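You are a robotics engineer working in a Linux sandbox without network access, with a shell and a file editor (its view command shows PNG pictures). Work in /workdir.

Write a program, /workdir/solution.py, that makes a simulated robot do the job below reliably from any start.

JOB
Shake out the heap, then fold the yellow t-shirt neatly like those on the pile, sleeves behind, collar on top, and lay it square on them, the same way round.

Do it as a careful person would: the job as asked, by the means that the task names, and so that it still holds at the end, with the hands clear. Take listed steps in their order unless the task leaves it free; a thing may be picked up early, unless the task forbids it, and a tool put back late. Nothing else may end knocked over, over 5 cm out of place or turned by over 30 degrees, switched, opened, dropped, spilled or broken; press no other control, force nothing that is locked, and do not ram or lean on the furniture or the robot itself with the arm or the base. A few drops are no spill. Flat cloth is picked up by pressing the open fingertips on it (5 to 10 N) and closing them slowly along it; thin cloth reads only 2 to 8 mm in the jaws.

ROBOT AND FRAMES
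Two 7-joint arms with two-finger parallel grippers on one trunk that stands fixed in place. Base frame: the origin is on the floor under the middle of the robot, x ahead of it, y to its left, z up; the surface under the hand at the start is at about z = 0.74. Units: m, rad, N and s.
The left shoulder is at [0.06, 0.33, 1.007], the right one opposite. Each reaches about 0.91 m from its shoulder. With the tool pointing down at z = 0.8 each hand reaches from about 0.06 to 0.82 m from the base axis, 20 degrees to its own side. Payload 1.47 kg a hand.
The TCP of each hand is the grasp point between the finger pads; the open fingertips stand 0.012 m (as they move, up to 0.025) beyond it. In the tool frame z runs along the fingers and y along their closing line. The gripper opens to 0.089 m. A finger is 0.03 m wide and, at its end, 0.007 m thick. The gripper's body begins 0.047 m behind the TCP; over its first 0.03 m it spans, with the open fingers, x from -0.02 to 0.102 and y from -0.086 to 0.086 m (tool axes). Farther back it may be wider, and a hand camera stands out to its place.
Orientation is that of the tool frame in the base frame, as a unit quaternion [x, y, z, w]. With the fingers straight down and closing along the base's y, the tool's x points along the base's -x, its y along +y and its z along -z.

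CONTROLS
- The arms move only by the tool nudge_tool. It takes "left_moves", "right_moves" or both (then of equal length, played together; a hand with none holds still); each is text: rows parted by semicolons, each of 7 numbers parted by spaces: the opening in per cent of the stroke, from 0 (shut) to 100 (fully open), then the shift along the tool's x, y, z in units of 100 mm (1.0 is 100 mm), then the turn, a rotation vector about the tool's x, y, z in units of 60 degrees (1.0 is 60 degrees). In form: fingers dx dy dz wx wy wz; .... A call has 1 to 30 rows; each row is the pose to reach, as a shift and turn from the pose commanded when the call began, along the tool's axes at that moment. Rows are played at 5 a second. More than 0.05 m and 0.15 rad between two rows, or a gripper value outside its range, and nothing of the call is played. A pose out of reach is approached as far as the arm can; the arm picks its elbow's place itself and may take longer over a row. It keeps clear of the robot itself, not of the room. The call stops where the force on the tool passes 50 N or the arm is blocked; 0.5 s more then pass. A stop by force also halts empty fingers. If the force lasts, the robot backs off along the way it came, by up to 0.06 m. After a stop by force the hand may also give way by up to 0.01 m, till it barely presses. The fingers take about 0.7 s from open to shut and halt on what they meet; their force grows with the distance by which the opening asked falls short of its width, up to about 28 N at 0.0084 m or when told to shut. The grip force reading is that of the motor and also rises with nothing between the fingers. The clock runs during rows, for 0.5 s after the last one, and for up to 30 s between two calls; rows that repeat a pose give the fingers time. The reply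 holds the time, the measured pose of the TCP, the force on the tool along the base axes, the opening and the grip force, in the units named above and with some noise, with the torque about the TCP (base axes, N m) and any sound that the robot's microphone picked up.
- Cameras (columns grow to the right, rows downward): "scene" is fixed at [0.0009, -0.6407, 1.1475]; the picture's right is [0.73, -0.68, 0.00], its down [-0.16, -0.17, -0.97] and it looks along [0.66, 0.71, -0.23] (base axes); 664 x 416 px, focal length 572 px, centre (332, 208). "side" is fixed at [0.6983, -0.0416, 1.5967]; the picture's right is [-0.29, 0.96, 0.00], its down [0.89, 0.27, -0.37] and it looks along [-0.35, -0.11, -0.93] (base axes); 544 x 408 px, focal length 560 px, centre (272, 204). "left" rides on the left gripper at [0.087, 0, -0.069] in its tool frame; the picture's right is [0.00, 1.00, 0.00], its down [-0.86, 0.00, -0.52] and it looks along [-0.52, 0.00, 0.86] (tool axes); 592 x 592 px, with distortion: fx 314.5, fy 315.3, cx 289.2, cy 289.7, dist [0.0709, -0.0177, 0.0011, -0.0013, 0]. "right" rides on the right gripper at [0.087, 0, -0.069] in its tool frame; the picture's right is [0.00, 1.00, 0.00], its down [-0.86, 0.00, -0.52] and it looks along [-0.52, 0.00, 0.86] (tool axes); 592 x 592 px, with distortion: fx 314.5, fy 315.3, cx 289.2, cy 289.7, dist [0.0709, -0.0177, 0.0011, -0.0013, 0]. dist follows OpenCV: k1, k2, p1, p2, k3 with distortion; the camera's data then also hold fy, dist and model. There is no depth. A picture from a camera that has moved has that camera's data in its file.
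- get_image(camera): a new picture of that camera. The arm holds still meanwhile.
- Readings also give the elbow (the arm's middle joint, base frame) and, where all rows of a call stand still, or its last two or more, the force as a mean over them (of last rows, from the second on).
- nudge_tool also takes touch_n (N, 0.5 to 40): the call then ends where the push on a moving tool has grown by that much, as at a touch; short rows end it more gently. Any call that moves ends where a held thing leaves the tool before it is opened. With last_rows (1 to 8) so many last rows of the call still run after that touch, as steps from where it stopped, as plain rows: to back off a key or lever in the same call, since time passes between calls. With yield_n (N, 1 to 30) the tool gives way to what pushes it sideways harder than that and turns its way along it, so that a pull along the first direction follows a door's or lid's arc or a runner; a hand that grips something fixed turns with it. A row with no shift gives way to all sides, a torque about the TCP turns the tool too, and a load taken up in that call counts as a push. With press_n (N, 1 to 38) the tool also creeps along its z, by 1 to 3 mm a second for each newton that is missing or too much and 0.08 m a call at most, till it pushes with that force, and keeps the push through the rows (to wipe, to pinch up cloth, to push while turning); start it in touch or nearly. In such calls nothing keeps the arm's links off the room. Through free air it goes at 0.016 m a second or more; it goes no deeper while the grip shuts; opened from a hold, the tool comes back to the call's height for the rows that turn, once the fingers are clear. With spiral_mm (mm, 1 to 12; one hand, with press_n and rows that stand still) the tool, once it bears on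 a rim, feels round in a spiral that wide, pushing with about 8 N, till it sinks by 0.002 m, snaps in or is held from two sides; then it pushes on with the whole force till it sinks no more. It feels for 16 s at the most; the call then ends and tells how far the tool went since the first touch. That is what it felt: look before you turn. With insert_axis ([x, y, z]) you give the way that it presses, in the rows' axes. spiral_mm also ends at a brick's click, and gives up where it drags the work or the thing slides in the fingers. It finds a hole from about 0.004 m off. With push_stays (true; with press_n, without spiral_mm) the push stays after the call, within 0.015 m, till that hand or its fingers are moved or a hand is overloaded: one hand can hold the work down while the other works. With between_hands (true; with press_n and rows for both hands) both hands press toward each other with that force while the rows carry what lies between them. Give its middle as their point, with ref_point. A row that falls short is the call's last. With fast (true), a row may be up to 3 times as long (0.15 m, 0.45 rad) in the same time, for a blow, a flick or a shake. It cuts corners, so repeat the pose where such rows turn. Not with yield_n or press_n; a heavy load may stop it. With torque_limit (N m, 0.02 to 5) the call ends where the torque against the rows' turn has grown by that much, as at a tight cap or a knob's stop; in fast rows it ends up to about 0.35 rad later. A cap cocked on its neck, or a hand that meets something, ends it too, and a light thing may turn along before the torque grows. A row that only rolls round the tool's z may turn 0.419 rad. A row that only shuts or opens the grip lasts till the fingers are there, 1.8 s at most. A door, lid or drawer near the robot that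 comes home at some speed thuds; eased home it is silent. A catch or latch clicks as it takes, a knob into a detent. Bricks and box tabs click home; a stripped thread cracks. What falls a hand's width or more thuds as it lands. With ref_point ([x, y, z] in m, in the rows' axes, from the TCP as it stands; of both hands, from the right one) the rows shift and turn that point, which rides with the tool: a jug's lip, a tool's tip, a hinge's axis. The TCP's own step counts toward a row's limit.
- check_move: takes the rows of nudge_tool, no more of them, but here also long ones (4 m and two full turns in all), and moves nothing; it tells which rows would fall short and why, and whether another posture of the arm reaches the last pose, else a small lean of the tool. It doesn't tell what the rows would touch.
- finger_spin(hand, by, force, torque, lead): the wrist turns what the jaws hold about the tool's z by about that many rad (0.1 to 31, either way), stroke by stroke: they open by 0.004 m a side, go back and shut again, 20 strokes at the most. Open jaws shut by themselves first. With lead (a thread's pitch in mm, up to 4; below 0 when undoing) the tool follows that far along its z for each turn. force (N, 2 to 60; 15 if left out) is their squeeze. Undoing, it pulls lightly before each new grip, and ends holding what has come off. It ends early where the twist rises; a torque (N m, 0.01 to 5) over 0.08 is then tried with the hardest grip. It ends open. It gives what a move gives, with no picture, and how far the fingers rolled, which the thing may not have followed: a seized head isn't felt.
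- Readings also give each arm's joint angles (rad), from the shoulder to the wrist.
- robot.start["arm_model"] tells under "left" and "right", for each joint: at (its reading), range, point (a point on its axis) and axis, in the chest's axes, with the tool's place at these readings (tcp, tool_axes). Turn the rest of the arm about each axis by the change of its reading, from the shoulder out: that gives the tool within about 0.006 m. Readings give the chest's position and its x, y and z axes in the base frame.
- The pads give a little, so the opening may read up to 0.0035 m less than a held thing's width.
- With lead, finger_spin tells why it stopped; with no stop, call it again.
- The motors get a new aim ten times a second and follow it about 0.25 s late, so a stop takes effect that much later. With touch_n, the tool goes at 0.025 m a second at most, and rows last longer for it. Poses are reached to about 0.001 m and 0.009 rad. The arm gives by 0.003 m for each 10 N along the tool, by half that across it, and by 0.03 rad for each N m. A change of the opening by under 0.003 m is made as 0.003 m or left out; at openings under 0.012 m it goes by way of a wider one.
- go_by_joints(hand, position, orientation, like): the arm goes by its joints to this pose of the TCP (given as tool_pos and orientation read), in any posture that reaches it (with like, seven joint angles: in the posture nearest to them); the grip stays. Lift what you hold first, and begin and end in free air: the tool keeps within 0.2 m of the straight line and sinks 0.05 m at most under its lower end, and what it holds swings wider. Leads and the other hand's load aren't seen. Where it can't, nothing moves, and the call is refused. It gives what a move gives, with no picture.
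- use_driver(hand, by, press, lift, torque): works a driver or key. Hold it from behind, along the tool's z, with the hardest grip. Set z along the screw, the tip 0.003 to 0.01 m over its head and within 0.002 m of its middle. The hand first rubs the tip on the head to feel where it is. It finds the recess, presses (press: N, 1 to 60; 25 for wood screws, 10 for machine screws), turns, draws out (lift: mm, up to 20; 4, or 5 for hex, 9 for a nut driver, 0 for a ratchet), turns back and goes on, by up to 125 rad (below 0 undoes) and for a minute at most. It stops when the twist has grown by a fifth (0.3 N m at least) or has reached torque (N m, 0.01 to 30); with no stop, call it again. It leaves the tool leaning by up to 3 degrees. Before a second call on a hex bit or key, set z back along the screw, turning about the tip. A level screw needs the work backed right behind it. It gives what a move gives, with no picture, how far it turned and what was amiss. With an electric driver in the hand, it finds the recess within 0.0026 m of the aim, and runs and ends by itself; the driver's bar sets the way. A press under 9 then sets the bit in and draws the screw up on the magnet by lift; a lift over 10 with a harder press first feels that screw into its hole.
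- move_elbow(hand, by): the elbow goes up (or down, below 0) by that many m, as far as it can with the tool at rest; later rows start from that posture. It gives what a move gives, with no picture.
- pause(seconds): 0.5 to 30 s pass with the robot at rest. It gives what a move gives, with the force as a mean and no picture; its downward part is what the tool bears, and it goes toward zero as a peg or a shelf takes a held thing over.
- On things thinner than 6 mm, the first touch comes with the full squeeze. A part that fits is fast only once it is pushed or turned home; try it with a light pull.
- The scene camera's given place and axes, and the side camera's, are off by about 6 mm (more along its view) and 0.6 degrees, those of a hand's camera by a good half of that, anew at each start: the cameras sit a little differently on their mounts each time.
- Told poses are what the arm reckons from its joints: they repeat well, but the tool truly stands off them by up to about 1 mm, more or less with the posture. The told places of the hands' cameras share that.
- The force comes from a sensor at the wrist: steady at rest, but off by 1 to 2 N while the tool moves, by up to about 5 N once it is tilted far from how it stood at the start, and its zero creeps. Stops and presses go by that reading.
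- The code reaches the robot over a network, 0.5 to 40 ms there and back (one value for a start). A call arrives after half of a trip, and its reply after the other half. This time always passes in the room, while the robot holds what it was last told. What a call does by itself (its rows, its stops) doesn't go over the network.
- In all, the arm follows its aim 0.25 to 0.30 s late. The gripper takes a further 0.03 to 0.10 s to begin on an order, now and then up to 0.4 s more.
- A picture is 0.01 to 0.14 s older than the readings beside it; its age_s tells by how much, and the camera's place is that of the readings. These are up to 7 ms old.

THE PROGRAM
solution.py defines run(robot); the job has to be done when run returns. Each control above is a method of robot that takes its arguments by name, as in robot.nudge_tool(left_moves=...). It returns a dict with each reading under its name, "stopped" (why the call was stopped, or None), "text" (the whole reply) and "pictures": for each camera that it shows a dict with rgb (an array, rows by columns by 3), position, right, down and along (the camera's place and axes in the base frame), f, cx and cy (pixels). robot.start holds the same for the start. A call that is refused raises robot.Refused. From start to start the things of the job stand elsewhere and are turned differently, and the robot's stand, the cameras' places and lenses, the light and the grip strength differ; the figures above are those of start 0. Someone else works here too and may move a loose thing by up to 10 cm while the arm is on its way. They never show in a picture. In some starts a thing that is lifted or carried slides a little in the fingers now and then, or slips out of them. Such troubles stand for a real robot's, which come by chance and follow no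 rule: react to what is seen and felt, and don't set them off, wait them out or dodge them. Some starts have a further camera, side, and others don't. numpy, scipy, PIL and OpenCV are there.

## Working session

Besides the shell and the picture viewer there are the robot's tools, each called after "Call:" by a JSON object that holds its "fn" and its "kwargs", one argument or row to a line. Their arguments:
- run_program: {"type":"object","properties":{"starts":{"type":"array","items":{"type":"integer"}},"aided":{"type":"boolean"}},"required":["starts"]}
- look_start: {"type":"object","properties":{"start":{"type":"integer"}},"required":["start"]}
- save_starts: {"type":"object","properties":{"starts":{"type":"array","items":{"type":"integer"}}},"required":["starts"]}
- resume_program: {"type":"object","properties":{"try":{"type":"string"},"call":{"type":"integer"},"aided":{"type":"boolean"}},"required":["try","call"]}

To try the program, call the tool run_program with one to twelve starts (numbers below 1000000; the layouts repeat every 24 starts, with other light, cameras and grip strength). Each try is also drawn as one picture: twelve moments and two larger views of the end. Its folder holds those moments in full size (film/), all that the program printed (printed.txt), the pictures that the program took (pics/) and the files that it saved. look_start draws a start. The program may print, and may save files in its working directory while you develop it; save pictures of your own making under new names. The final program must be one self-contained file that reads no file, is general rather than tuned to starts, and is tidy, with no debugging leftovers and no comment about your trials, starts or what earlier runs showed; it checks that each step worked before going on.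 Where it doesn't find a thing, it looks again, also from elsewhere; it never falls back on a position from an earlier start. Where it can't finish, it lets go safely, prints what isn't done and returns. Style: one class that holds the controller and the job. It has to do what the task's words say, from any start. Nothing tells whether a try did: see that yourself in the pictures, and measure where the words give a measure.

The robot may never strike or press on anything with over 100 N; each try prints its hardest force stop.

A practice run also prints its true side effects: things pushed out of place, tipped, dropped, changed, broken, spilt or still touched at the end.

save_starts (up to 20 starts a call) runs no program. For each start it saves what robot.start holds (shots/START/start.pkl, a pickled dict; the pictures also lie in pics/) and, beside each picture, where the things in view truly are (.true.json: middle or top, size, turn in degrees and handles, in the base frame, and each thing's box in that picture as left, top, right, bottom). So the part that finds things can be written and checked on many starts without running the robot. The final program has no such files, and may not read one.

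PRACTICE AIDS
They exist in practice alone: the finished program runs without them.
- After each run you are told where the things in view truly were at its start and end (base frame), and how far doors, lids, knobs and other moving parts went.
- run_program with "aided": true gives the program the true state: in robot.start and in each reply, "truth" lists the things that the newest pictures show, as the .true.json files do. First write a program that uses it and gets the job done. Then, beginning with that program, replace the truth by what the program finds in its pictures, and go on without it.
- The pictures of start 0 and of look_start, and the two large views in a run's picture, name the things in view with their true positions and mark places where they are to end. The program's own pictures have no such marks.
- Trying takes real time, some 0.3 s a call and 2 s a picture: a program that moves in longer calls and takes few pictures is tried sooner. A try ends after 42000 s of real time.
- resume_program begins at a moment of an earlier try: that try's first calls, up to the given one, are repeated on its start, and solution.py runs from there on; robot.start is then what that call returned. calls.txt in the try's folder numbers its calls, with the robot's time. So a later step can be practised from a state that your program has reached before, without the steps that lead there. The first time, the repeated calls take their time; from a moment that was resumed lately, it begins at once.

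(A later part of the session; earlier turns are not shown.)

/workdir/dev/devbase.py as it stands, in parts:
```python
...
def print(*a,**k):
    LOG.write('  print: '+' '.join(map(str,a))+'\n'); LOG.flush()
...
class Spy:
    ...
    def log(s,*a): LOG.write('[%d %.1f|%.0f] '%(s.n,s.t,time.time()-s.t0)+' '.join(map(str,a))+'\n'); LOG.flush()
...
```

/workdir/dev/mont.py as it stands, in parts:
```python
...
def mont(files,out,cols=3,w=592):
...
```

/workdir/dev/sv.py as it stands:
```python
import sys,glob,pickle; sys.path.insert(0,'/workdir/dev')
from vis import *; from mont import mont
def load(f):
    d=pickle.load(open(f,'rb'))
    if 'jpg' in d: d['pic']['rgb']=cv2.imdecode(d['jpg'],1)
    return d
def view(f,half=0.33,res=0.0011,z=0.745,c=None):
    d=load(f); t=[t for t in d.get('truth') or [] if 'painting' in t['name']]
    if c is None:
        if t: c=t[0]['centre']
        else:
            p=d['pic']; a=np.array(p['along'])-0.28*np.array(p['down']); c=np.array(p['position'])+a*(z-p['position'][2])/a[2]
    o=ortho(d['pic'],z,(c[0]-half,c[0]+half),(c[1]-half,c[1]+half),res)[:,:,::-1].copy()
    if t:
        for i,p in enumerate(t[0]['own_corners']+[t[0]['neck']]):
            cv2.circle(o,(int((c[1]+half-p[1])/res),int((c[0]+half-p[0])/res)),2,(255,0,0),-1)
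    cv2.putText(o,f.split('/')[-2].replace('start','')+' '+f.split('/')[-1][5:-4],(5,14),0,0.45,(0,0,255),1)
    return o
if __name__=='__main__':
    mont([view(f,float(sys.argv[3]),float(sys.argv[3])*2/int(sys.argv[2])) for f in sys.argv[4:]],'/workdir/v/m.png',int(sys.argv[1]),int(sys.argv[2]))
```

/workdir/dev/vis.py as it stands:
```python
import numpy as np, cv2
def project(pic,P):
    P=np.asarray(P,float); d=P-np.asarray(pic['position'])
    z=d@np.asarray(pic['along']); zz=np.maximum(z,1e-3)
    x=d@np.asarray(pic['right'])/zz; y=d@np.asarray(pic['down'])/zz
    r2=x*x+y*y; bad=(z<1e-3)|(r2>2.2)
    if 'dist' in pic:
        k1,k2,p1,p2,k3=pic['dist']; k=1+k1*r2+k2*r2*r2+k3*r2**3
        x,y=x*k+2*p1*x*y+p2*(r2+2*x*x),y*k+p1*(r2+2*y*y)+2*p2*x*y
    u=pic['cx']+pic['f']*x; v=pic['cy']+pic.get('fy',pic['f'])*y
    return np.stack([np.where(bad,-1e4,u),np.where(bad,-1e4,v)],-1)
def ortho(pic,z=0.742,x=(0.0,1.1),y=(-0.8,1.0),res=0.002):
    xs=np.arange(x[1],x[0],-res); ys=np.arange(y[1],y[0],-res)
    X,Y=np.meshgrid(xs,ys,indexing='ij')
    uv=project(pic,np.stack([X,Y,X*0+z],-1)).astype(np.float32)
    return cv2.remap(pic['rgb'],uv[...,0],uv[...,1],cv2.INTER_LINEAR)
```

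Call:
{"fn": "run_program", "kwargs": {
  "starts": [0,1,2,3,4,5,8,9,10,12,13,14],
  "aided": true
}}

```text
start 0: the program ran to its end; ended at 202 s after 114 calls; force stops 0; side effects: none; picture: runs/012_start0/film.png
truly, at the start (base frame, m): yellow painting t-shirt middle [0.581, -0.052, 0.772], its own corners (two of the hem, then the upper outer ends) [[0.66, -0.063, 0.741], [0.587, -0.057, 0.741], [0.551, 0.054, 0.741], [0.621, -0.138, 0.741]], the middle of its top edge [0.503, -0.015, 0.745], 21% lying open; folded yellow t-shirt middle [0.646, -0.321, 0.771], turned -99.0 degrees; folded yellow t-shirt middle [0.656, -0.324, 0.75], turned -101.0 degrees; white wavy ring middle [0.59, -0.567, 0.745], turned -38.0 degrees; white wavy ring middle [0.71, -0.567, 0.745], turned -83.0 degrees; orange wavy ring middle [0.59, -0.692, 0.745], turned -97.0 degrees
truly, at the end (base frame, m): yellow painting t-shirt middle [0.559, 0.057, 0.755], its own corners (two of the hem, then the upper outer ends) [[0.485, 0.007, 0.777], [0.584, -0.05, 0.743], [0.589, 0.036, 0.756], [0.504, 0.067, 0.762]], the middle of its top edge [0.569, -0.074, 0.742], 25% lying open

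start 1: the program ran to its end; ended at 271 s after 160 calls; force stops 0; side effects: none; picture: runs/012_start1/film.png
truly, at the start (base frame, m): yellow painting t-shirt middle [0.463, 0.067, 0.772], its own corners (two of the hem, then the upper outer ends) [[0.542, 0.062, 0.741], [0.469, 0.063, 0.741], [0.426, 0.172, 0.741], [0.508, -0.016, 0.741]], the middle of its top edge [0.382, 0.1, 0.745], 21% lying open; folded yellow t-shirt middle [0.613, -0.133, 0.771], turned -107.0 degrees; folded yellow t-shirt middle [0.623, -0.132, 0.75], turned -109.0 degrees; white wavy ring middle [0.54, -0.367, 0.745], turned -38.0 degrees
truly, at the end (base frame, m): yellow painting t-shirt middle [0.375, 0.273, 0.752], its own corners (two of the hem, then the upper outer ends) [[0.351, 0.077, 0.752], [0.233, 0.207, 0.747], [0.377, 0.351, 0.757], [0.434, 0.309, 0.771]], the middle of its top edge [0.439, 0.437, 0.742], 42% lying open; white wavy ring middle [0.54, -0.367, 0.745], turned -38.0 degrees; orange wavy ring middle [0.54, -0.492, 0.745], turned -97.0 degrees

start 2: the program ran to its end; ended at 276 s after 143 calls; force stops 0; side effects: none; picture: runs/012_start2/film.png
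truly, at the start (base frame, m): yellow painting t-shirt middle [0.519, 0.293, 0.772], its own corners (two of the hem, then the upper outer ends) [[0.594, 0.268, 0.741], [0.524, 0.287, 0.741], [0.508, 0.403, 0.741], [0.542, 0.201, 0.741]], the middle of its top edge [0.449, 0.344, 0.745], 21% lying open; folded yellow t-shirt middle [0.654, 0.011, 0.771], turned -114.0 degrees; folded yellow t-shirt middle [0.664, 0.016, 0.75], turned -116.0 degrees
truly, at the end (base frame, m): yellow painting t-shirt middle [0.533, 0.3, 0.752], its own corners (two of the hem, then the upper outer ends) [[0.618, 0.21, 0.742], [0.483, 0.18, 0.752], [0.537, 0.349, 0.748], [0.616, 0.336, 0.758]], the middle of its top edge [0.667, 0.374, 0.742], 42% lying open; orange wavy ring middle [0.54, -0.342, 0.745], turned -97.0 degrees; white wavy ring middle [0.54, -0.217, 0.745], turned -38.0 degrees

start 3: the program ran to its end; ended at 182 s after 98 calls; force stops 0; side effects: paint tee is still touched; picture: runs/012_start3/film.png
truly, at the start (base frame, m): yellow painting t-shirt middle [0.518, 0.137, 0.772], its own corners (two of the hem, then the upper outer ends) [[0.593, 0.109, 0.741], [0.523, 0.131, 0.741], [0.513, 0.247, 0.741], [0.538, 0.044, 0.741]], the middle of its top edge [0.451, 0.191, 0.745], 20% lying open; folded yellow t-shirt middle [0.655, -0.157, 0.771], turned -93.0 degrees
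truly, at the end (base frame, m): yellow painting t-shirt middle [0.444, 0.211, 0.935], its own corners (two of the hem, then the upper outer ends) [[0.482, 0.33, 0.842], [0.321, 0.193, 0.856], [0.385, 0.16, 0.912], [0.528, 0.307, 0.9]], the middle of its top edge [0.445, 0.179, 0.816], 16% lying open
ERR RuntimeError('the shirt slipped out of the fingers')

start 4: the program ran to its end; ended at 195 s after 103 calls; force stops 0; side effects: none; picture: runs/012_start4/film.png
truly, at the start (base frame, m): yellow painting t-shirt middle [0.56, 0.101, 0.772], its own corners (two of the hem, then the upper outer ends) [[0.639, 0.108, 0.741], [0.567, 0.097, 0.741], [0.508, 0.198, 0.741], [0.618, 0.026, 0.741]], the middle of its top edge [0.476, 0.121, 0.745], 21% lying open; folded yellow t-shirt middle [0.505, -0.189, 0.771], turned -89.0 degrees; folded yellow t-shirt middle [0.515, -0.185, 0.75], turned -92.0 degrees; white wavy ring middle [0.54, -0.417, 0.745], turned -38.0 degrees
truly, at the end (base frame, m): yellow painting t-shirt middle [0.493, 0.171, 0.754], its own corners (two of the hem, then the upper outer ends) [[0.477, 0.277, 0.744], [0.443, 0.221, 0.751], [0.456, 0.145, 0.754], [0.53, 0.187, 0.759]], the middle of its top edge [0.452, 0.296, 0.742], 27% lying open; folded yellow t-shirt middle [0.505, -0.189, 0.771], turned -89.0 degrees; white wavy ring middle [0.54, -0.417, 0.745], turned -38.0 degrees; folded yellow t-shirt middle [0.515, -0.185, 0.75], turned -92.0 degrees

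start 5: the program ran to its end; ended at 231 s after 130 calls; force stops 0; side effects: none; picture: runs/012_start5/film.png
truly, at the start (base frame, m): yellow painting t-shirt middle [0.483, 0.07, 0.772], its own corners (two of the hem, then the upper outer ends) [[0.562, 0.063, 0.741], [0.489, 0.066, 0.741], [0.448, 0.175, 0.741], [0.526, -0.014, 0.741]], the middle of its top edge [0.403, 0.105, 0.745], 21% lying open; folded yellow t-shirt middle [0.713, -0.182, 0.771], turned -107.0 degrees; folded yellow t-shirt middle [0.723, -0.18, 0.75], turned -110.0 degrees; white wavy ring middle [0.54, -0.417, 0.745], turned -38.0 degrees
truly, at the end (base frame, m): yellow painting t-shirt middle [0.601, 0.143, 0.753], its own corners (two of the hem, then the upper outer ends) [[0.639, 0.06, 0.751], [0.685, 0.19, 0.75], [0.625, 0.186, 0.752], [0.589, 0.097, 0.753]], the middle of its top edge [0.718, 0.13, 0.742], 30% lying open; white wavy ring middle [0.54, -0.417, 0.745], turned -38.0 degrees; orange wavy ring middle [0.54, -0.542, 0.745], turned -97.0 degrees

start 8: the program ran to its end; ended at 214 s after 104 calls; force stops 0; side effects: none; picture: runs/012_start8/film.png
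truly, at the start (base frame, m): yellow painting t-shirt middle [0.565, 0.36, 0.772], its own corners (two of the hem, then the upper outer ends) [[0.643, 0.376, 0.741], [0.572, 0.357, 0.741], [0.502, 0.45, 0.741], [0.631, 0.291, 0.741]], the middle of its top edge [0.479, 0.37, 0.745], 20% lying open; folded yellow t-shirt middle [0.538, 0.064, 0.771], turned -69.0 degrees; folded yellow t-shirt middle [0.546, 0.073, 0.75], turned -72.0 degrees; white wavy ring middle [0.59, -0.167, 0.745], turned -38.0 degrees
truly, at the end (base frame, m): yellow painting t-shirt middle [0.452, 0.405, 0.753], its own corners (two of the hem, then the upper outer ends) [[0.528, 0.476, 0.761], [0.411, 0.457, 0.765], [0.41, 0.411, 0.75], [0.521, 0.391, 0.76]], the middle of its top edge [0.524, 0.536, 0.742], 34% lying open; orange wavy ring middle [0.59, -0.292, 0.745], turned -97.0 degrees

start 9: the program ran to its end; ended at 176 s after 90 calls; force stops 0; side effects: none; picture: runs/012_start9/film.png
truly, at the start (base frame, m): yellow painting t-shirt middle [0.579, -0.049, 0.772], its own corners (two of the hem, then the upper outer ends) [[0.655, -0.027, 0.741], [0.586, -0.051, 0.741], [0.509, 0.037, 0.741], [0.65, -0.112, 0.741]], the middle of its top edge [0.493, -0.045, 0.745], 20% lying open; folded yellow t-shirt middle [0.559, -0.308, 0.771], turned -75.0 degrees; folded yellow t-shirt middle [0.569, -0.295, 0.75], turned -78.0 degrees
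truly, at the end (base frame, m): yellow painting t-shirt middle [0.565, -0.303, 0.789], its own corners (two of the hem, then the upper outer ends) [[0.561, -0.21, 0.775], [0.601, -0.311, 0.796], [0.629, -0.417, 0.741], [0.571, -0.167, 0.741]], the middle of its top edge [0.602, -0.264, 0.786], 37% lying open; white wavy ring middle [0.54, -0.517, 0.745], turned -38.0 degrees; folded yellow t-shirt middle [0.559, -0.308, 0.771], turned -75.0 degrees; folded yellow t-shirt middle [0.569, -0.295, 0.75], turned -78.0 degrees

start 10: the program ran to its end; ended at 237 s after 133 calls; force stops 0; side effects: none; picture: runs/012_start10/film.png
truly, at the start (base frame, m): yellow painting t-shirt middle [0.463, 0.297, 0.772], its own corners (two of the hem, then the upper outer ends) [[0.54, 0.278, 0.741], [0.469, 0.292, 0.741], [0.446, 0.406, 0.741], [0.493, 0.207, 0.741]], the middle of its top edge [0.39, 0.344, 0.745], 20% lying open; folded yellow t-shirt middle [0.602, 0.001, 0.771], turned -100.0 degrees; folded yellow t-shirt middle [0.612, -0.002, 0.75], turned -102.0 degrees; white wavy ring middle [0.54, -0.218, 0.745], turned -38.0 degrees; white wavy ring middle [0.66, -0.217, 0.745], turned -83.0 degrees
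truly, at the end (base frame, m): yellow painting t-shirt middle [0.479, 0.319, 0.753], its own corners (two of the hem, then the upper outer ends) [[0.554, 0.225, 0.754], [0.426, 0.176, 0.745], [0.475, 0.384, 0.753], [0.527, 0.328, 0.754]], the middle of its top edge [0.593, 0.432, 0.742], 40% lying open; orange wavy ring middle [0.54, -0.343, 0.745], turned -97.0 degrees; white wavy ring middle [0.54, -0.218, 0.745], turned -38.0 degrees; basket floor middle [0.605, -0.483, 0.76], turned -90.0 degrees

start 12: the program ran to its end; ended at 177 s after 90 calls; force stops 0; side effects: none; picture: runs/012_start12/film.png
truly, at the start (base frame, m): yellow painting t-shirt middle [0.63, -0.202, 0.772], its own corners (two of the hem, then the upper outer ends) [[0.706, -0.224, 0.741], [0.635, -0.207, 0.741], [0.617, -0.092, 0.741], [0.656, -0.293, 0.741]], the middle of its top edge [0.559, -0.152, 0.745], 20% lying open; folded yellow t-shirt middle [0.642, -0.446, 0.771], turned -73.0 degrees; folded yellow t-shirt middle [0.651, -0.435, 0.75], turned -75.0 degrees; white wavy ring middle [0.59, -0.667, 0.745], turned -38.0 degrees; white wavy ring middle [0.71, -0.667, 0.745], turned -83.0 degrees
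truly, at the end (base frame, m): yellow painting t-shirt middle [0.646, -0.425, 0.793], its own corners (two of the hem, then the upper outer ends) [[0.643, -0.308, 0.742], [0.675, -0.463, 0.785], [0.736, -0.503, 0.784], [0.642, -0.337, 0.773]], the middle of its top edge [0.699, -0.374, 0.783], 33% lying open

start 13: the program ran to its end; ended at 170 s after 96 calls; force stops 0; side effects: none; picture: runs/012_start13/film.png
truly, at the start (base frame, m): yellow painting t-shirt middle [0.56, -0.118, 0.772], its own corners (two of the hem, then the upper outer ends) [[0.637, -0.099, 0.741], [0.567, -0.121, 0.741], [0.493, -0.031, 0.741], [0.628, -0.184, 0.741]], the middle of its top edge [0.473, -0.112, 0.745], 20% lying open; folded yellow t-shirt middle [0.592, -0.341, 0.771], turned -105.0 degrees; folded yellow t-shirt middle [0.601, -0.34, 0.75], turned -107.0 degrees
truly, at the end (base frame, m): yellow painting t-shirt middle [0.584, 0.034, 0.754], its own corners (two of the hem, then the upper outer ends) [[0.621, 0.128, 0.746], [0.524, 0.116, 0.746], [0.501, 0.009, 0.76], [0.655, 0.047, 0.751]], the middle of its top edge [0.574, 0.158, 0.742], 31% lying open; folded yellow t-shirt middle [0.592, -0.341, 0.771], turned -105.0 degrees

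start 14: the program ran to its end; ended at 252 s after 137 calls; force stops 0; side effects: none; picture: runs/012_start14/film.png
truly, at the start (base frame, m): yellow painting t-shirt middle [0.596, 0.123, 0.772], its own corners (two of the hem, then the upper outer ends) [[0.671, 0.098, 0.741], [0.601, 0.117, 0.741], [0.586, 0.233, 0.741], [0.618, 0.031, 0.741]], the middle of its top edge [0.526, 0.174, 0.745], 21% lying open
truly, at the end (base frame, m): yellow painting t-shirt middle [0.568, 0.154, 0.752], its own corners (two of the hem, then the upper outer ends) [[0.538, 0.057, 0.766], [0.485, 0.061, 0.769], [0.61, 0.23, 0.758], [0.608, 0.187, 0.755]], the middle of its top edge [0.726, 0.219, 0.742], 43% lying open; white wavy ring middle [0.59, -0.367, 0.745], turned -38.0 degrees; orange wavy ring middle [0.59, -0.492, 0.745], turned -97.0 degrees
```

```bash
cd /workdir/dev; cat > st2.py <<'E'
# usage: st2.py run px half tags(comma; last shot of each, or tag#k) starts...  -> one row per start
import sys,glob,re; sys.path.insert(0,'/workdir/dev')
from sv import *
run,px,half,tags=sys.argv[1],int(sys.argv[2]),float(sys.argv[3]),sys.argv[4].split(',')
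cols=int(sys.argv[5])
ds=[f'/workdir/runs/{run}_start{n}' for n in sys.argv[6:]] or sorted(glob.glob(f'/workdir/runs/{run}_*'),key=lambda d:int(re.findall(r'\d+$',d)[0]))
ims=[]
for d in ds:
    for t in tags:
        t,_,k=t.partition('#'); fs=[f for f in sorted(glob.glob(d+'/shot*_%s.pkl'%t)) if 'scene' not in f and '_side_' not in f]
        if len(fs)<=int(k or 0): ims.append(np.zeros((px,px,3),np.uint8)); continue
        f=fs[int(k or -1)]; q=load(f); c=None
        tr=[t for t in q.get('truth') or [] if 'painting' in t['name']]
        if tr: P=np.array(tr[0]['own_corners']+[tr[0]['neck']]); c=(P.min(0)+P.max(0))/2 if half>0.22 else tr[0]['centre']
        elif q.get('focus') is not None: c=q['focus']
        ims.append(view(f,half,2*half/px,0.795 if t=='end' else 0.745,c))
mont(ims,'/workdir/v/m.png',cols,px)
E
python3 st2.py 012 220 0.27 'side1,half,turned#0' 6; for n in 0 1 2 3 4 5 8 9 10 12 13 14; do echo $n $(grep -h "pic" ../runs/012_start$n/log.txt | awk '{print $5}' | tr '\n' ' '); done
```

```text
0 over over heap lay1 lay2 hem-1 hem-1 hem1 side-1 side1 side1 half turned pile turned pile turned pile end end
1 over over heap lay1 lay2 hem-1 hem-1 hem-1 hem-1 hem-1 hem1 hem1 hem1 hem1 hem1 hem1 side-1 side1 side1 side1 side1 half turned turned pile turned turned pile turned turned pile end end
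2 over over heap lay1 lay2 hem-1 hem-1 hem-1 hem1 side-1 side1 side1 side1 side1 half half half turned pile turned pile turned pile end end
3 over over heap lay1 lay2 hem-1 hem1 hem1 hem1 hem1 hem1 side-1 side1 half turned pile
4 over over heap lay1 lay2 hem-1 hem1 side-1 side1 half turned pile turned pile turned pile end end
5 over over heap lay1 lay2 hem-1 hem1 hem1 hem1 side-1 side1 side1 side1 half turned pile turned pile turned pile end end
8 over over heap lay1 lay2 hem-1 hem1 side-1 side1 half turned pile turned pile turned pile end end
9 over over heap lay1 lay2 hem-1 hem1 side-1 side1 half turned pile hang end end
10 over over heap lay1 lay2 hem-1 hem-1 hem-1 hem1 side-1 side1 side1 side1 side1 half turned pile turned pile turned pile end end
12 over over heap lay1 lay2 hem-1 hem1 side-1 side1 half turned pile hang end end
13 over over heap lay1 lay2 lay2 hem-1 hem-1 hem1 side-1 side1 half turned pile turned pile turned pile end end
14 over over heap lay1 lay2 hem-1 hem1 hem1 hem1 side-1 side1 side1 side1 side1 half half half turned pile turned pile turned pile end end
```

View /workdir/v/m.png

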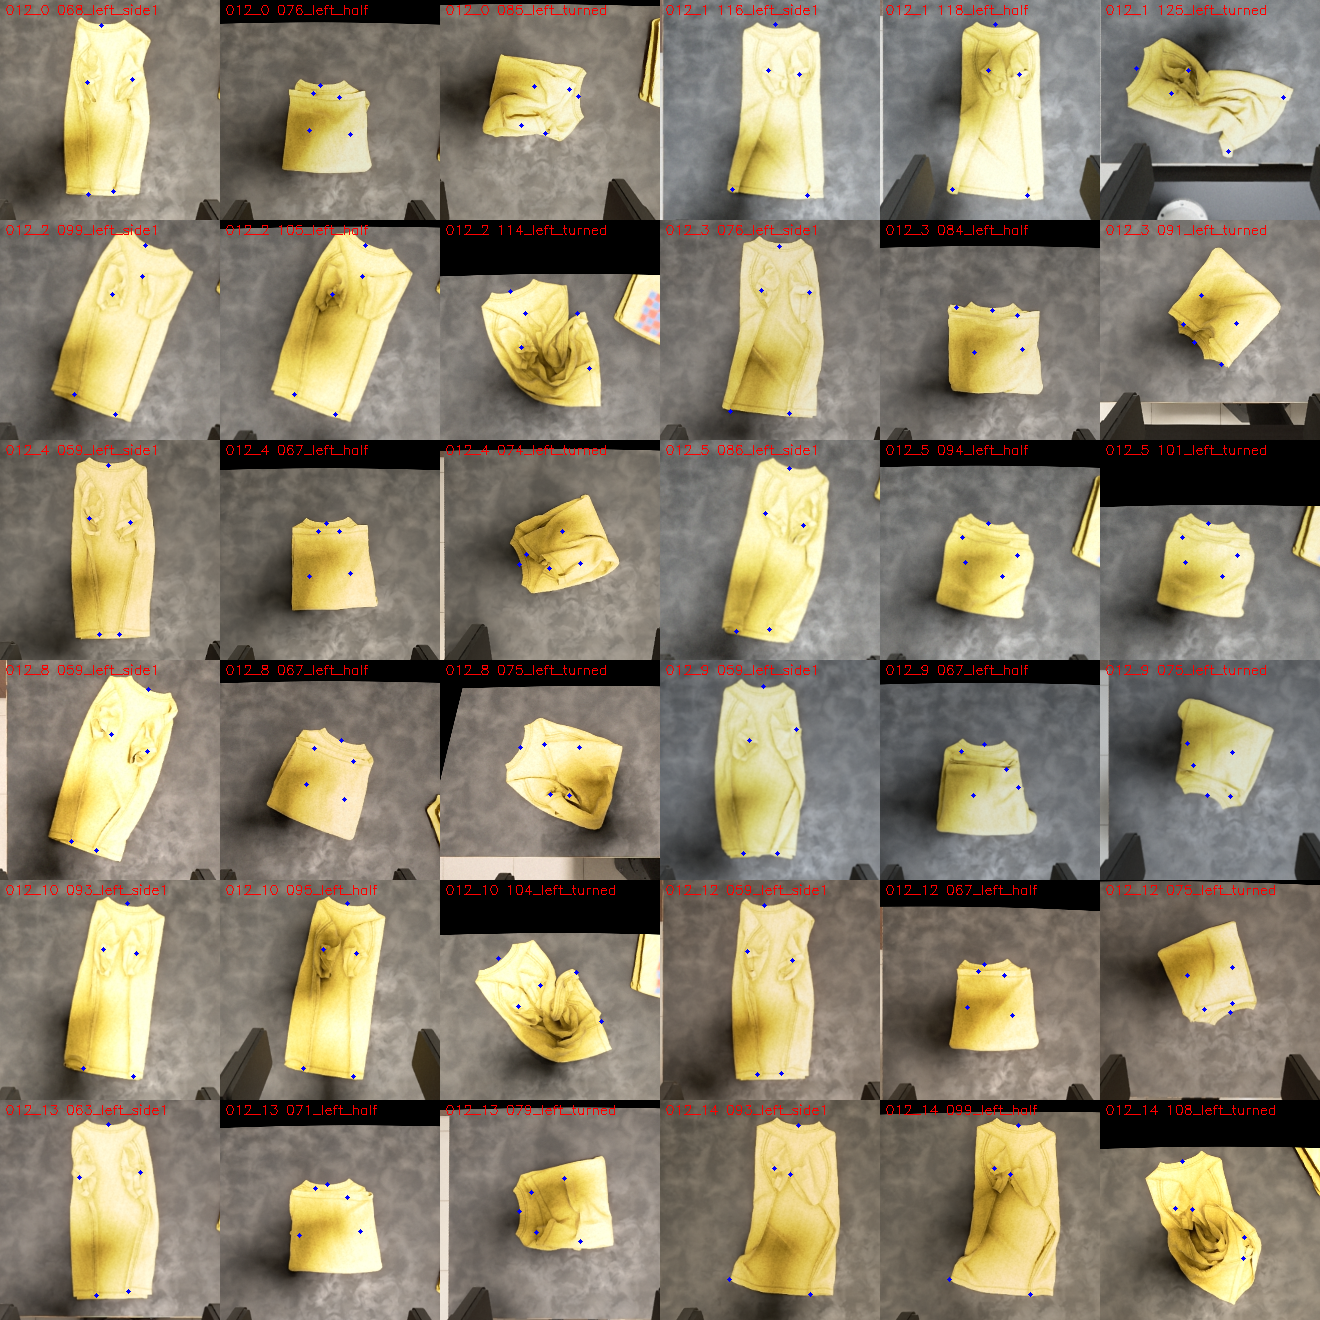

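```bash
cd /workdir; cat > dev/pl.py <<'E'
# pinch list
import sys,re,glob
run=sys.argv[1]
for n in sys.argv[2:]:
    L=open(f'/workdir/runs/{run}_start{n}/log.txt').read().split('\n'); tag=''
    for i,l in enumerate(L):
        if '  pic ' in l: tag=l.split()[4]
        if "'touch_n': 20" in l or "CLOSE" in l:
            j=i-1
            while 'nudge' not in L[j]: j-=1
            f=lambda l:' '.join('%s(%s,%s,%s)F%s g%s'%(h,x[1:],y,z[2:],F,g[3:]) for h,x,y,z,F,g in re.findall(r'([LR])\[(\S+) (\S+) (\S+)\] F\[\S+ \S+ (\S+)\] g(\S+)',l))
            t=lambda l:float(l.split()[1].split('|')[0])
            st=' STOP'+L[i+1].split('stopped')[1][:24] if 'stopped' in L[i+1] else ''
            print(n,tag,' '.join(re.findall(r'F\S+',f(L[j]))),'->',f(l),'%.1fs'%(t(l)-t(L[j])),st)
E
python3 dev/pl.py 012 1 2 14 0 4 | cut -c1-170
```

```text
1 heap F9.3 F5.9 -> L(.421,0.165,766)F12.7 g061/11 R(.489,-0.028,769)F7.9 g036/4 7.0s 
1 lay1 F6.1 F7.1 -> L(.422,0.416,766)F10.7 g021/28 R(.388,0.134,767)F10.9 g032/5 2.8s 
1 lay2 F8.4 -> L(.334,0.094,766)F9.3 g000/22 2.2s 
1 hem-1 F8.1 -> L(.337,0.094,766)F9.5 g000/23 2.8s 
1 hem-1 F7.7 -> L(.340,0.093,766)F10.7 g000/23 2.2s 
1 hem-1 F6.4 -> L(.327,0.394,767)F2.0 g160/0 1.7s  STOP in row 6 (left hand): t
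1 hem1 F8.3 -> L(.325,0.393,767)F3.2 g189/0 1.6s  STOP in row 5 (left hand): t
1 hem1 F10.1 -> L(.328,0.390,767)F2.6 g115/0 2.0s  STOP in row 7 (left hand): t
1 hem1 F6.5 -> L(.630,0.061,768)F7.4 g027/6 2.2s 
1 side-1 F7.2 -> L(.599,0.437,767)F8.9 g036/4 2.2s 
1 side1 F6.1 F5.6 -> L(.332,0.338,771)F11.0 g000/23 R(.325,0.155,770)F8.5 g040/4 2.1s 
1 side1 F5.7 F5.5 -> L(.336,0.344,770)F14.9 g000/22 R(.329,0.157,770)F8.1 g036/4 2.1s 
1 side1 F6.6 F5.6 -> L(.339,0.344,770)F14.0 g000/23 R(.330,0.156,770)F8.9 g048/4 2.7s 
1 pile F0.3 F0.2 -> L(.539,0.296,766)F2.1 g000/23 R(.305,0.106,767)F3.1 g036/5 2.2s 
1 pile F0.4 F-0.4 -> L(.541,0.294,768)F0.2 g000/23 R(.305,0.108,769)F0.0 g000/22 2.8s 
1 pile F-0.1 F-0.1 -> L(.541,0.295,768)F0.2 g000/23 R(.303,0.109,769)F0.0 g000/23 2.7s 
2 heap F7.8 F7.5 -> L(.510,0.396,767)F11.3 g060/10 R(.546,0.188,766)F8.6 g048/5 8.2s 
2 lay1 F6.7 F6.5 -> L(.499,0.552,767)F10.6 g036/4 R(.360,0.302,766)F7.8 g044/6 2.8s 
2 lay2 F7.0 -> R(.290,0.298,765)F10.4 g000/22 2.2s 
2 hem-1 F6.6 -> R(.287,0.306,766)F10.9 g000/22 2.2s 
2 hem-1 F6.9 -> R(.284,0.302,766)F10.0 g000/20 2.2s 
2 hem-1 F8.9 -> L(.401,0.573,767)F11.8 g036/4 2.2s 
2 hem1 F7.1 -> L(.549,0.159,767)F7.4 g020/28 2.7s 
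2 side-1 F7.4 -> L(.635,0.500,768)F7.3 g044/3 2.1s 
2 side1 F6.5 F2.8 -> L(.353,0.504,769)F11.0 g000/22 R(.294,0.353,769)F3.6 g036/4 2.7s 
2 side1 F7.1 F6.1 -> L(.355,0.503,769)F12.4 g000/23 R(.297,0.352,769)F6.8 g041/4 2.3s 
2 side1 F6.8 F6.8 -> L(.358,0.500,769)F11.6 g000/23 R(.298,0.350,769)F7.9 g048/4 2.8s 
2 half F3.5 -> L(.333,0.425,767)F9.6 g020/25 2.2s 
2 pile F1.5 F-0.1 -> L(.617,0.440,769)F3.4 g041/6 R(.686,0.269,766)F0.9 g000/21 3.0s 
2 pile F0.3 F-0.2 -> L(.607,0.442,769)F1.6 g036/3 R(.684,0.274,771)F-0.4 g000/21 2.1s 
2 pile F0.5 F-0.4 -> L(.605,0.444,768)F1.8 g020/28 R(.682,0.274,771)F-0.2 g000/20 3.0s 
14 heap F7.8 F5.7 -> L(.590,0.234,768)F10.3 g044/9 R(.628,0.026,769)F7.7 g040/27 8.2s 
14 lay1 F6.5 F7.1 -> L(.427,0.302,767)F15.7 g032/6 R(.446,0.022,767)F12.1 g040/7 2.7s 
14 lay2 F8.5 -> L(.353,0.035,767)F10.7 g023/6 2.2s 
14 hem-1 F7.4 -> L(.351,0.338,767)F3.9 g208/0 1.6s  STOP in row 5 (left hand): t
14 hem1 F9.7 -> L(.354,0.337,767)F1.2 g027/6 2.1s  STOP in row 8 (left hand): t
14 hem1 F9.1 -> L(.353,0.334,768)F2.8 g115/0 1.9s  STOP in row 7 (left hand): t
14 hem1 F7.0 -> L(.611,-0.033,767)F8.3 g032/6 2.2s 
14 side-1 F7.0 -> L(.657,0.366,769)F9.2 g032/5 2.8s 
14 side1 F7.2 F5.2 -> L(.358,0.326,767)F5.9 g000/23 R(.333,0.118,774)F3.5 g021/28 2.4s  STOP in row 8 (left hand): t
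14 side1 F0.6 F4.4 -> L(.359,0.324,767)F4.8 g000/22 R(.341,0.120,770)F6.7 g044/4 2.2s 
14 side1 F2.5 F5.7 -> L(.361,0.324,767)F8.7 g000/22 R(.342,0.123,771)F8.2 g040/5 2.2s 
14 half F0.1 -> L(.354,0.197,767)F2.1 g027/5 2.2s 
14 pile F1.2 F3.9 -> L(.674,0.289,769)F2.0 g000/21 R(.732,0.160,771)F2.3 g000/20 2.1s 
14 pile F0.0 F0.6 -> L(.673,0.295,769)F0.6 g000/23 R(.733,0.159,773)F0.1 g000/23 3.0s 
14 pile F0.4 F0.1 -> L(.676,0.293,769)F0.6 g000/20 R(.735,0.161,775)F-0.1 g000/22 3.0s 
0 heap F6.9 F5.7 -> L(.556,0.049,769)F9.8 g041/28 R(.633,-0.145,765)F7.0 g041/28 3.9s 
0 lay1 F7.2 F5.1 -> L(.439,0.175,767)F13.9 g030/28 R(.449,-0.107,765)F11.0 g037/28 2.6s 
0 lay2 F6.6 -> R(.355,-0.081,765)F14.5 g022/20 2.1s 
0 hem-1 F7.9 -> L(.359,0.205,767)F9.0 g030/28 2.6s 
0 hem1 F6.9 -> R(.591,-0.108,765)F9.7 g022/28 2.7s 
0 side-1 F6.4 -> L(.669,0.225,767)F9.1 g044/4 2.2s 
0 side1 F5.8 F1.0 -> L(.348,0.127,770)F5.1 g044/5 R(.339,-0.005,769)F2.2 g037/6 2.7s  STOP in row 8 (left hand): t
0 side1 F4.4 F0.2 -> L(.354,0.128,770)F13.8 g044/6 R(.345,-0.004,769)F2.2 g037/4 2.2s 
0 pile F3.2 F0.4 -> L(.666,0.110,773)F2.1 g000/22 R(.635,-0.064,767)F0.5 g019/27 2.2s 
0 pile F4.7 F3.6 -> L(.655,0.109,774)F5.1 g000/23 R(.633,-0.060,771)F5.2 g015/28 2.1s 
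0 pile F4.7 F2.8 -> L(.652,0.112,773)F3.4 g000/23 R(.629,-0.060,771)F3.4 g000/21 2.1s 
4 heap F7.5 F7.5 -> L(.514,0.195,769)F10.1 g043/7 R(.632,0.017,766)F8.4 g035/7 8.2s 
4 lay1 F6.9 F7.1 -> L(.419,0.344,767)F14.3 g035/8 R(.398,0.064,766)F10.2 g032/7 2.8s 
4 lay2 F9.2 -> L(.337,0.038,767)F10.1 g020/28 2.2s 
4 hem-1 F6.3 -> L(.329,0.332,767)F11.0 g032/6 2.2s 
4 hem1 F7.3 -> L(.640,0.030,768)F6.8 g029/5 2.2s 
4 side-1 F6.8 -> L(.625,0.359,768)F8.7 g032/4 2.2s 
4 side1 F4.8 F6.8 -> L(.317,0.259,769)F11.7 g041/6 R(.315,0.127,770)F9.2 g032/8 2.7s 
4 pile F0.2 F5.0 -> L(.543,0.305,770)F0.1 g000/23 R(.603,0.137,773)F5.4 g017/28 2.2s 
4 pile F0.1 F5.3 -> L(.538,0.303,770)F-0.1 g000/22 R(.600,0.134,772)F5.7 g020/28 2.2s 
4 pile F0.2 F4.5 -> L(.539,0.299,771)F0.0 g000/22 R(.596,0.130,771)F3.9 g020/28 2.2s 
```

```bash
cd /workdir; grep -h "pic left \(lay2\|hem\|side\)" runs/012_start1/log.txt | cut -c1-150 | sed -n '1,3p;14,17p'; grep -h "print: names" runs/012_start1/log.txt | cut -c1-200 | sed -n 2,3p;  grep -h "pic left \(lay2\|hem\|side\)" runs/012_start2/log.txt | cut -c1-150 | sed -n '1,3p;7,8p'; grep -h -B1 "stopped in row . (left hand): the force on the tool changed" runs/012_start*/log.txt | grep "touch_n': 20" | sed 's/.*} //' | cut -c1-100; python3 dev/pl.py 012 3 5 8 9 10 12 13 | grep -v "heap\|lay1" | grep "g000\|STOP" | cut -c1-150; cd dev; python3 sv.py 4 330 0.3 $(ls ../runs/012_start1/shot*lay2.pkl) $(ls ../runs/012_start1/shot*hem-1.pkl | sed -n 2p) $(ls ../runs/012_start2/shot*lay2.pkl)  $(ls ../runs/012_start2/shot*hem-1.pkl | sed -n 2p)
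```

```text
[27 63.3|899]   pic left lay2 [0.318 0.087 0.742 0.317 0.409 0.751 0.639 0.415 0.747 0.617 0.090 0.743] [0.744 0.247 0.742] 0.95 0.777
[34 76.1|1014]   pic left hem-1 [0.319 0.087 0.742 0.316 0.405 0.751 0.639 0.415 0.747 0.617 0.090 0.743] [0.744 0.247 0.742] 0.95 0.777
[36 77.6|1017]   pic left hem-1 [0.319 0.087 0.742 0.316 0.405 0.751 0.639 0.415 0.747 0.617 0.090 0.743] [0.744 0.247 0.742] 0.95 0.777
[95 164.4|2133]   pic left side1 [0.315 0.165 0.748 0.335 0.351 0.746 0.632 0.265 0.754 0.622 0.191 0.771] [0.744 0.247 0.742] 0.57 0.775
[102 177.2|2305]   pic left side1 [0.319 0.169 0.752 0.338 0.352 0.747 0.632 0.265 0.754 0.622 0.190 0.771] [0.744 0.247 0.742] 0.57 0.775
[109 191.2|2492]   pic left side1 [0.323 0.169 0.752 0.339 0.353 0.747 0.632 0.265 0.754 0.622 0.190 0.771] [0.744 0.247 0.742] 0.57 0.775
[116 205.2|2705]   pic left side1 [0.326 0.169 0.751 0.340 0.354 0.747 0.632 0.265 0.754 0.622 0.190 0.771] [0.744 0.247 0.742] 0.57 0.775
  print: namespace(origin=array([0.30700192, 0.2431433 ]), up=array([0.99998651, 0.00519474]), half=np.float64(0.1645), length=np.float64(0.441))
  print: namespace(origin=array([0.31511757, 0.2451096 ]), up=array([ 0.99951953, -0.03099531]), half=np.float64(0.0985), length=np.float64(0.434))
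[27 65.2|894]   pic left lay2 [0.269 0.301 0.745 0.385 0.594 0.753 0.681 0.502 0.747 0.593 0.149 0.747] [0.719 0.290 0.742] 0.94 0.784
[36 82.9|1016]   pic left hem-1 [0.264 0.306 0.742 0.385 0.594 0.753 0.681 0.502 0.747 0.593 0.149 0.747] [0.719 0.290 0.742] 0.95 0.784
[45 101.2|1166]   pic left hem-1 [0.264 0.305 0.742 0.385 0.594 0.753 0.681 0.502 0.747 0.593 0.149 0.747] [0.719 0.290 0.742] 0.95 0.784
[78 159.2|1973]   pic left side1 [0.285 0.360 0.747 0.346 0.471 0.755 0.599 0.374 0.748 0.644 0.298 0.762] [0.718 0.292 0.742] 0.61 0.775
[85 174.1|2182]   pic left side1 [0.298 0.361 0.747 0.349 0.468 0.754 0.598 0.374 0.748 0.643 0.298 0.762] [0.717 0.292 0.742] 0.62 0.774
L[0.348 0.127 0.770] F[-0.6, 1.4, 5.1] g0.0044/5 q(-1.3 -0.1 1.9 2.7 0.5 0.4 1.7) R[0.339 -0.005 0.7
L[0.327 0.394 0.767] F[0.3, -0.6, 2.0] g0.0160/0 q(-0.1 -0.2 -0.2 2.9 -0.0 0.4 -0.2)
L[0.325 0.393 0.767] F[0.0, -0.6, 3.2] g0.0189/0 q(-0.1 -0.2 -0.1 3.0 -0.0 0.4 -0.2)
L[0.328 0.390 0.767] F[0.0, -0.5, 2.6] g0.0115/0 q(-0.2 -0.2 -0.1 2.9 0.0 0.4 -0.2)
L[0.316 0.278 0.768] F[-0.2, 0.4, 1.6] g0.0148/0 q(-0.1 -0.2 0.4 3.0 0.2 0.4 -0.1)
L[0.311 0.278 0.768] F[-1.0, 0.3, 5.1] g0.0203/1 q(-0.1 -0.2 0.4 3.0 0.2 0.4 -0.1)
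L[0.312 0.280 0.768] F[-0.7, 0.7, 3.2] g0.0157/0 q(-0.1 -0.2 0.3 3.0 0.2 0.4 -0.1)
L[0.351 0.338 0.767] F[-0.9, -0.1, 3.9] g0.0208/0 q(-0.4 -0.1 0.4 2.9 0.2 0.4 -0.2)
L[0.354 0.337 0.767] F[-0.2, -0.2, 1.2] g0.0027/6 q(-0.4 -0.1 0.4 2.9 0.1 0.4 -0.1)
L[0.353 0.334 0.768] F[-0.6, -0.4, 2.8] g0.0115/0 q(-0.4 -0.1 0.4 2.9 0.1 0.4 -0.1)
L[0.358 0.326 0.767] F[-0.8, -1.0, 5.9] g0.0000/23 q(-0.9 -0.1 1.0 2.8 0.5 0.4 1.1) R[0.333 0.118 0.
L[0.362 0.385 0.767] F[-0.8, -0.5, 3.5] g0.0199/0 q(0.5 -0.1 -0.7 2.8 -0.1 0.4 -0.1)
L[0.362 0.384 0.767] F[-0.1, -0.7, 2.6] g0.0116/0 q(0.3 -0.1 -0.5 2.8 -0.1 0.4 -0.1)
L[0.363 0.383 0.767] F[-0.2, -0.6, 1.9] g0.0029/5 q(0.2 -0.1 -0.4 2.8 -0.1 0.4 -0.1)
L[0.357 0.350 0.768] F[-0.3, -0.4, 1.8] g0.0151/0 q(0.2 -0.1 -0.3 2.9 -0.1 0.4 -0.2)
L[0.354 0.349 0.768] F[0.1, -0.6, 1.5] g0.0151/1 q(0.2 -0.1 -0.3 2.9 -0.1 0.4 -0.2)
L[0.357 0.354 0.768] F[-0.7, 0.0, 3.2] g0.0202/0 q(0.2 -0.1 -0.3 2.9 -0.0 0.4 -0.3)
3 hem-1 F8.2 -> L(.362,0.385,767)F3.5 g199/0 1.5s  STOP in row 5 (left hand): t
3 hem1 F8.7 -> L(.362,0.384,767)F2.6 g116/0 1.9s  STOP in row 7 (left hand): t
3 hem1 F8.8 -> L(.363,0.383,767)F1.9 g029/5 2.1s  STOP in row 8 (left hand): t
5 hem-1 F5.9 -> L(.357,0.350,768)F1.8 g151/0 1.8s  STOP in row 6 (left hand): t
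5 hem1 F8.6 -> L(.354,0.349,768)F1.5 g151/1 1.7s  STOP in row 6 (left hand): t
5 hem1 F9.7 -> L(.357,0.354,768)F3.2 g202/0 1.6s  STOP in row 5 (left hand): t
5 side1 F4.5 F4.8 -> L(.334,0.278,770)F9.8 g040/8 R(.298,0.149,770)F6.4 g000/22 2.1s 
5 side1 F3.9 F5.1 -> L(.329,0.273,770)F10.9 g000/23 R(.299,0.144,770)F6.2 g000/23 2.7s 
5 pile F6.0 F0.1 -> L(.727,0.200,768)F6.4 g000/22 R(.696,0.036,769)F0.2 g000/22 2.9s 
5 pile F6.9 F0.6 -> L(.726,0.197,769)F7.0 g000/20 R(.690,0.033,769)F0.1 g000/22 2.1s 
5 pile F4.1 F0.4 -> L(.725,0.197,768)F5.1 g000/22 R(.691,0.034,769)F0.2 g000/23 2.9s 
8 pile F0.1 F4.2 -> L(.590,0.489,768)F0.5 g026/3 R(.523,0.294,772)F5.3 g000/23 3.5s 
8 pile F-0.1 F2.5 -> L(.587,0.492,769)F0.1 g020/28 R(.520,0.295,771)F2.9 g000/22 3.0s 
8 pile F-0.4 F1.6 -> L(.584,0.493,768)F-0.3 g020/28 R(.517,0.297,771)F2.3 g000/23 2.2s 
10 lay2 F5.4 -> L(.316,0.278,768)F1.6 g148/0 1.8s  STOP in row 6 (left hand): t
10 hem-1 F7.9 -> L(.311,0.278,768)F5.1 g203/1 1.7s  STOP in row 5 (left hand): t
10 hem-1 F10.1 -> L(.312,0.280,768)F3.2 g157/0 1.7s  STOP in row 6 (left hand): t
10 pile F3.5 F5.0 -> L(.632,0.271,765)F5.0 g000/20 R(.376,0.186,768)F9.7 g032/6 2.1s 
10 pile F-0.2 F4.3 -> L(.630,0.262,765)F2.0 g000/23 R(.374,0.186,768)F6.4 g035/7 2.1s 
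10 pile F-0.2 F0.2 -> L(.631,0.264,768)F0.2 g000/23 R(.375,0.186,770)F0.1 g023/5 2.7s 
```

View /workdir/v/m.png

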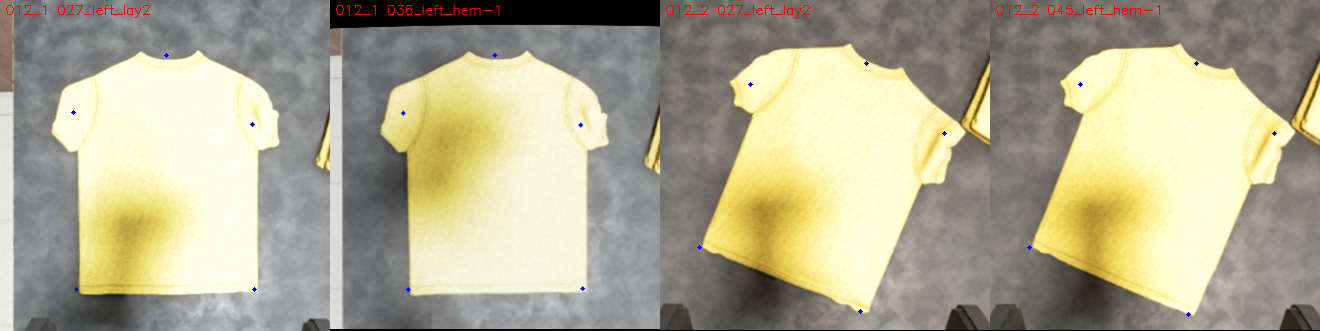

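```bash
cd /workdir/dev; python3 pl.py 012 9 12 3 | grep " pile " | cut -c1-150; for n in 9 12; do grep -A14 "pic right pile" ../runs/012_start$n/log.txt | grep -v nudge | cut -c1-220; grep -A1 "pic left turned" ../runs/012_start$n/log.txt | cut -c1-200; done; python3 - <<'E'
from sv import *
ims=[]
for n in (9,12):
    d='/workdir/runs/012_start%d/'%n
    ims.append(view(glob.glob(d+'shot*turned.pkl')[0],0.18,0.36/400))
    im=load(glob.glob(d+'shot*scene_hang.pkl')[0])['pic']['rgb'][:,:,::-1]
    ims.append(im[:,130:546].copy())
    ims.append(view(glob.glob(d+'shot*right_end.pkl')[0],0.2,0.4/400,0.79))
mont(ims,'/workdir/v/m.png',3,400)
E
```

```text
9 pile F3.9 F5.8 -> L(.640,0.171,774)F4.4 g033/6 R(.603,0.014,771)F4.3 g020/23 2.2s 
12 pile F5.8 F3.8 -> L(.623,0.052,774)F4.7 g032/28 R(.677,-0.083,773)F4.3 g032/3 2.7s 
3 pile F5.5 F4.3 -> L(.618,0.196,773)F6.9 g032/4 R(.512,0.071,772)F2.8 g021/28 2.1s 
[77 151.2|2253]   pic right pile [0.499 0.174 0.749 0.425 0.083 0.750 0.532 0.079 0.757 0.553 0.189 0.755] [0.427 0.140 0.742] 0.31 0.785
  print: namespace(centre=array([ 0.5528761 , -0.30886028]), up=array([0.96718965, 0.25405546]), width=np.float64(0.17320000000000002), length=np.float64(0.2117), mark=array([ 0.49847168, -0.3231509 ]))
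[84 166.1|2544]   pic scene hang [0.587 -0.201 0.877 0.620 -0.302 0.848 0.670 -0.395 0.830 0.633 -0.145 0.856] [0.620 -0.248 0.807] 0.14 1.062
[88 175.1|2709]   pic right end [0.561 -0.210 0.775 0.601 -0.311 0.796 0.629 -0.417 0.741 0.571 -0.167 0.741] [0.602 -0.264 0.786] 0.37 0.839
[90 176.3|2712]   pic scene end [0.561 -0.210 0.775 0.601 -0.311 0.796 0.629 -0.417 0.741 0.571 -0.167 0.741] [0.602 -0.264 0.786] 0.37 0.839
[75 148.9|2248]   pic left turned [0.499 0.174 0.749 0.425 0.083 0.750 0.532 0.079 0.757 0.553 0.189 0.755] [0.427 0.140 0.742] 0.31 0.785
  print: namespace(origin=array([0.63718241, 0.08896967]), up=array([-0.97892221,  0.20423345]), half=np.float64(0.105), length=np.float64(0.237))
[77 151.3|2311]   pic right pile [0.478 -0.038 0.746 0.493 -0.106 0.743 0.583 -0.105 0.754 0.562 0.005 0.762] [0.471 -0.100 0.742] 0.27 0.783
  print: namespace(centre=array([ 0.63945501, -0.44024037]), up=array([0.95732953, 0.28899857]), width=np.float64(0.176), length=np.float64(0.21180000000000002), mark=array([ 0.58460003, -0.45679998]))
[84 166.9|2694]   pic scene hang [0.662 -0.313 0.836 0.682 -0.441 0.828 0.742 -0.498 0.800 0.683 -0.323 0.881] [0.705 -0.365 0.795] 0.15 1.038
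[88 176.0|2858]   pic right end [0.643 -0.308 0.742 0.675 -0.463 0.785 0.736 -0.503 0.784 0.642 -0.337 0.773] [0.699 -0.374 0.783] 0.33 0.83
[90 177.3|2861]   pic scene end [0.643 -0.308 0.742 0.675 -0.463 0.785 0.736 -0.503 0.784 0.642 -0.337 0.773] [0.699 -0.374 0.783] 0.33 0.83
[75 149.1|2306]   pic left turned [0.478 -0.038 0.746 0.493 -0.106 0.743 0.583 -0.105 0.754 0.562 0.005 0.762] [0.471 -0.100 0.742] 0.27 0.783
  print: namespace(origin=array([ 0.66626601, -0.01072661]), up=array([-0.93832627, -0.34575109]), half=np.float64(0.098), length=np.float64(0.223))
```

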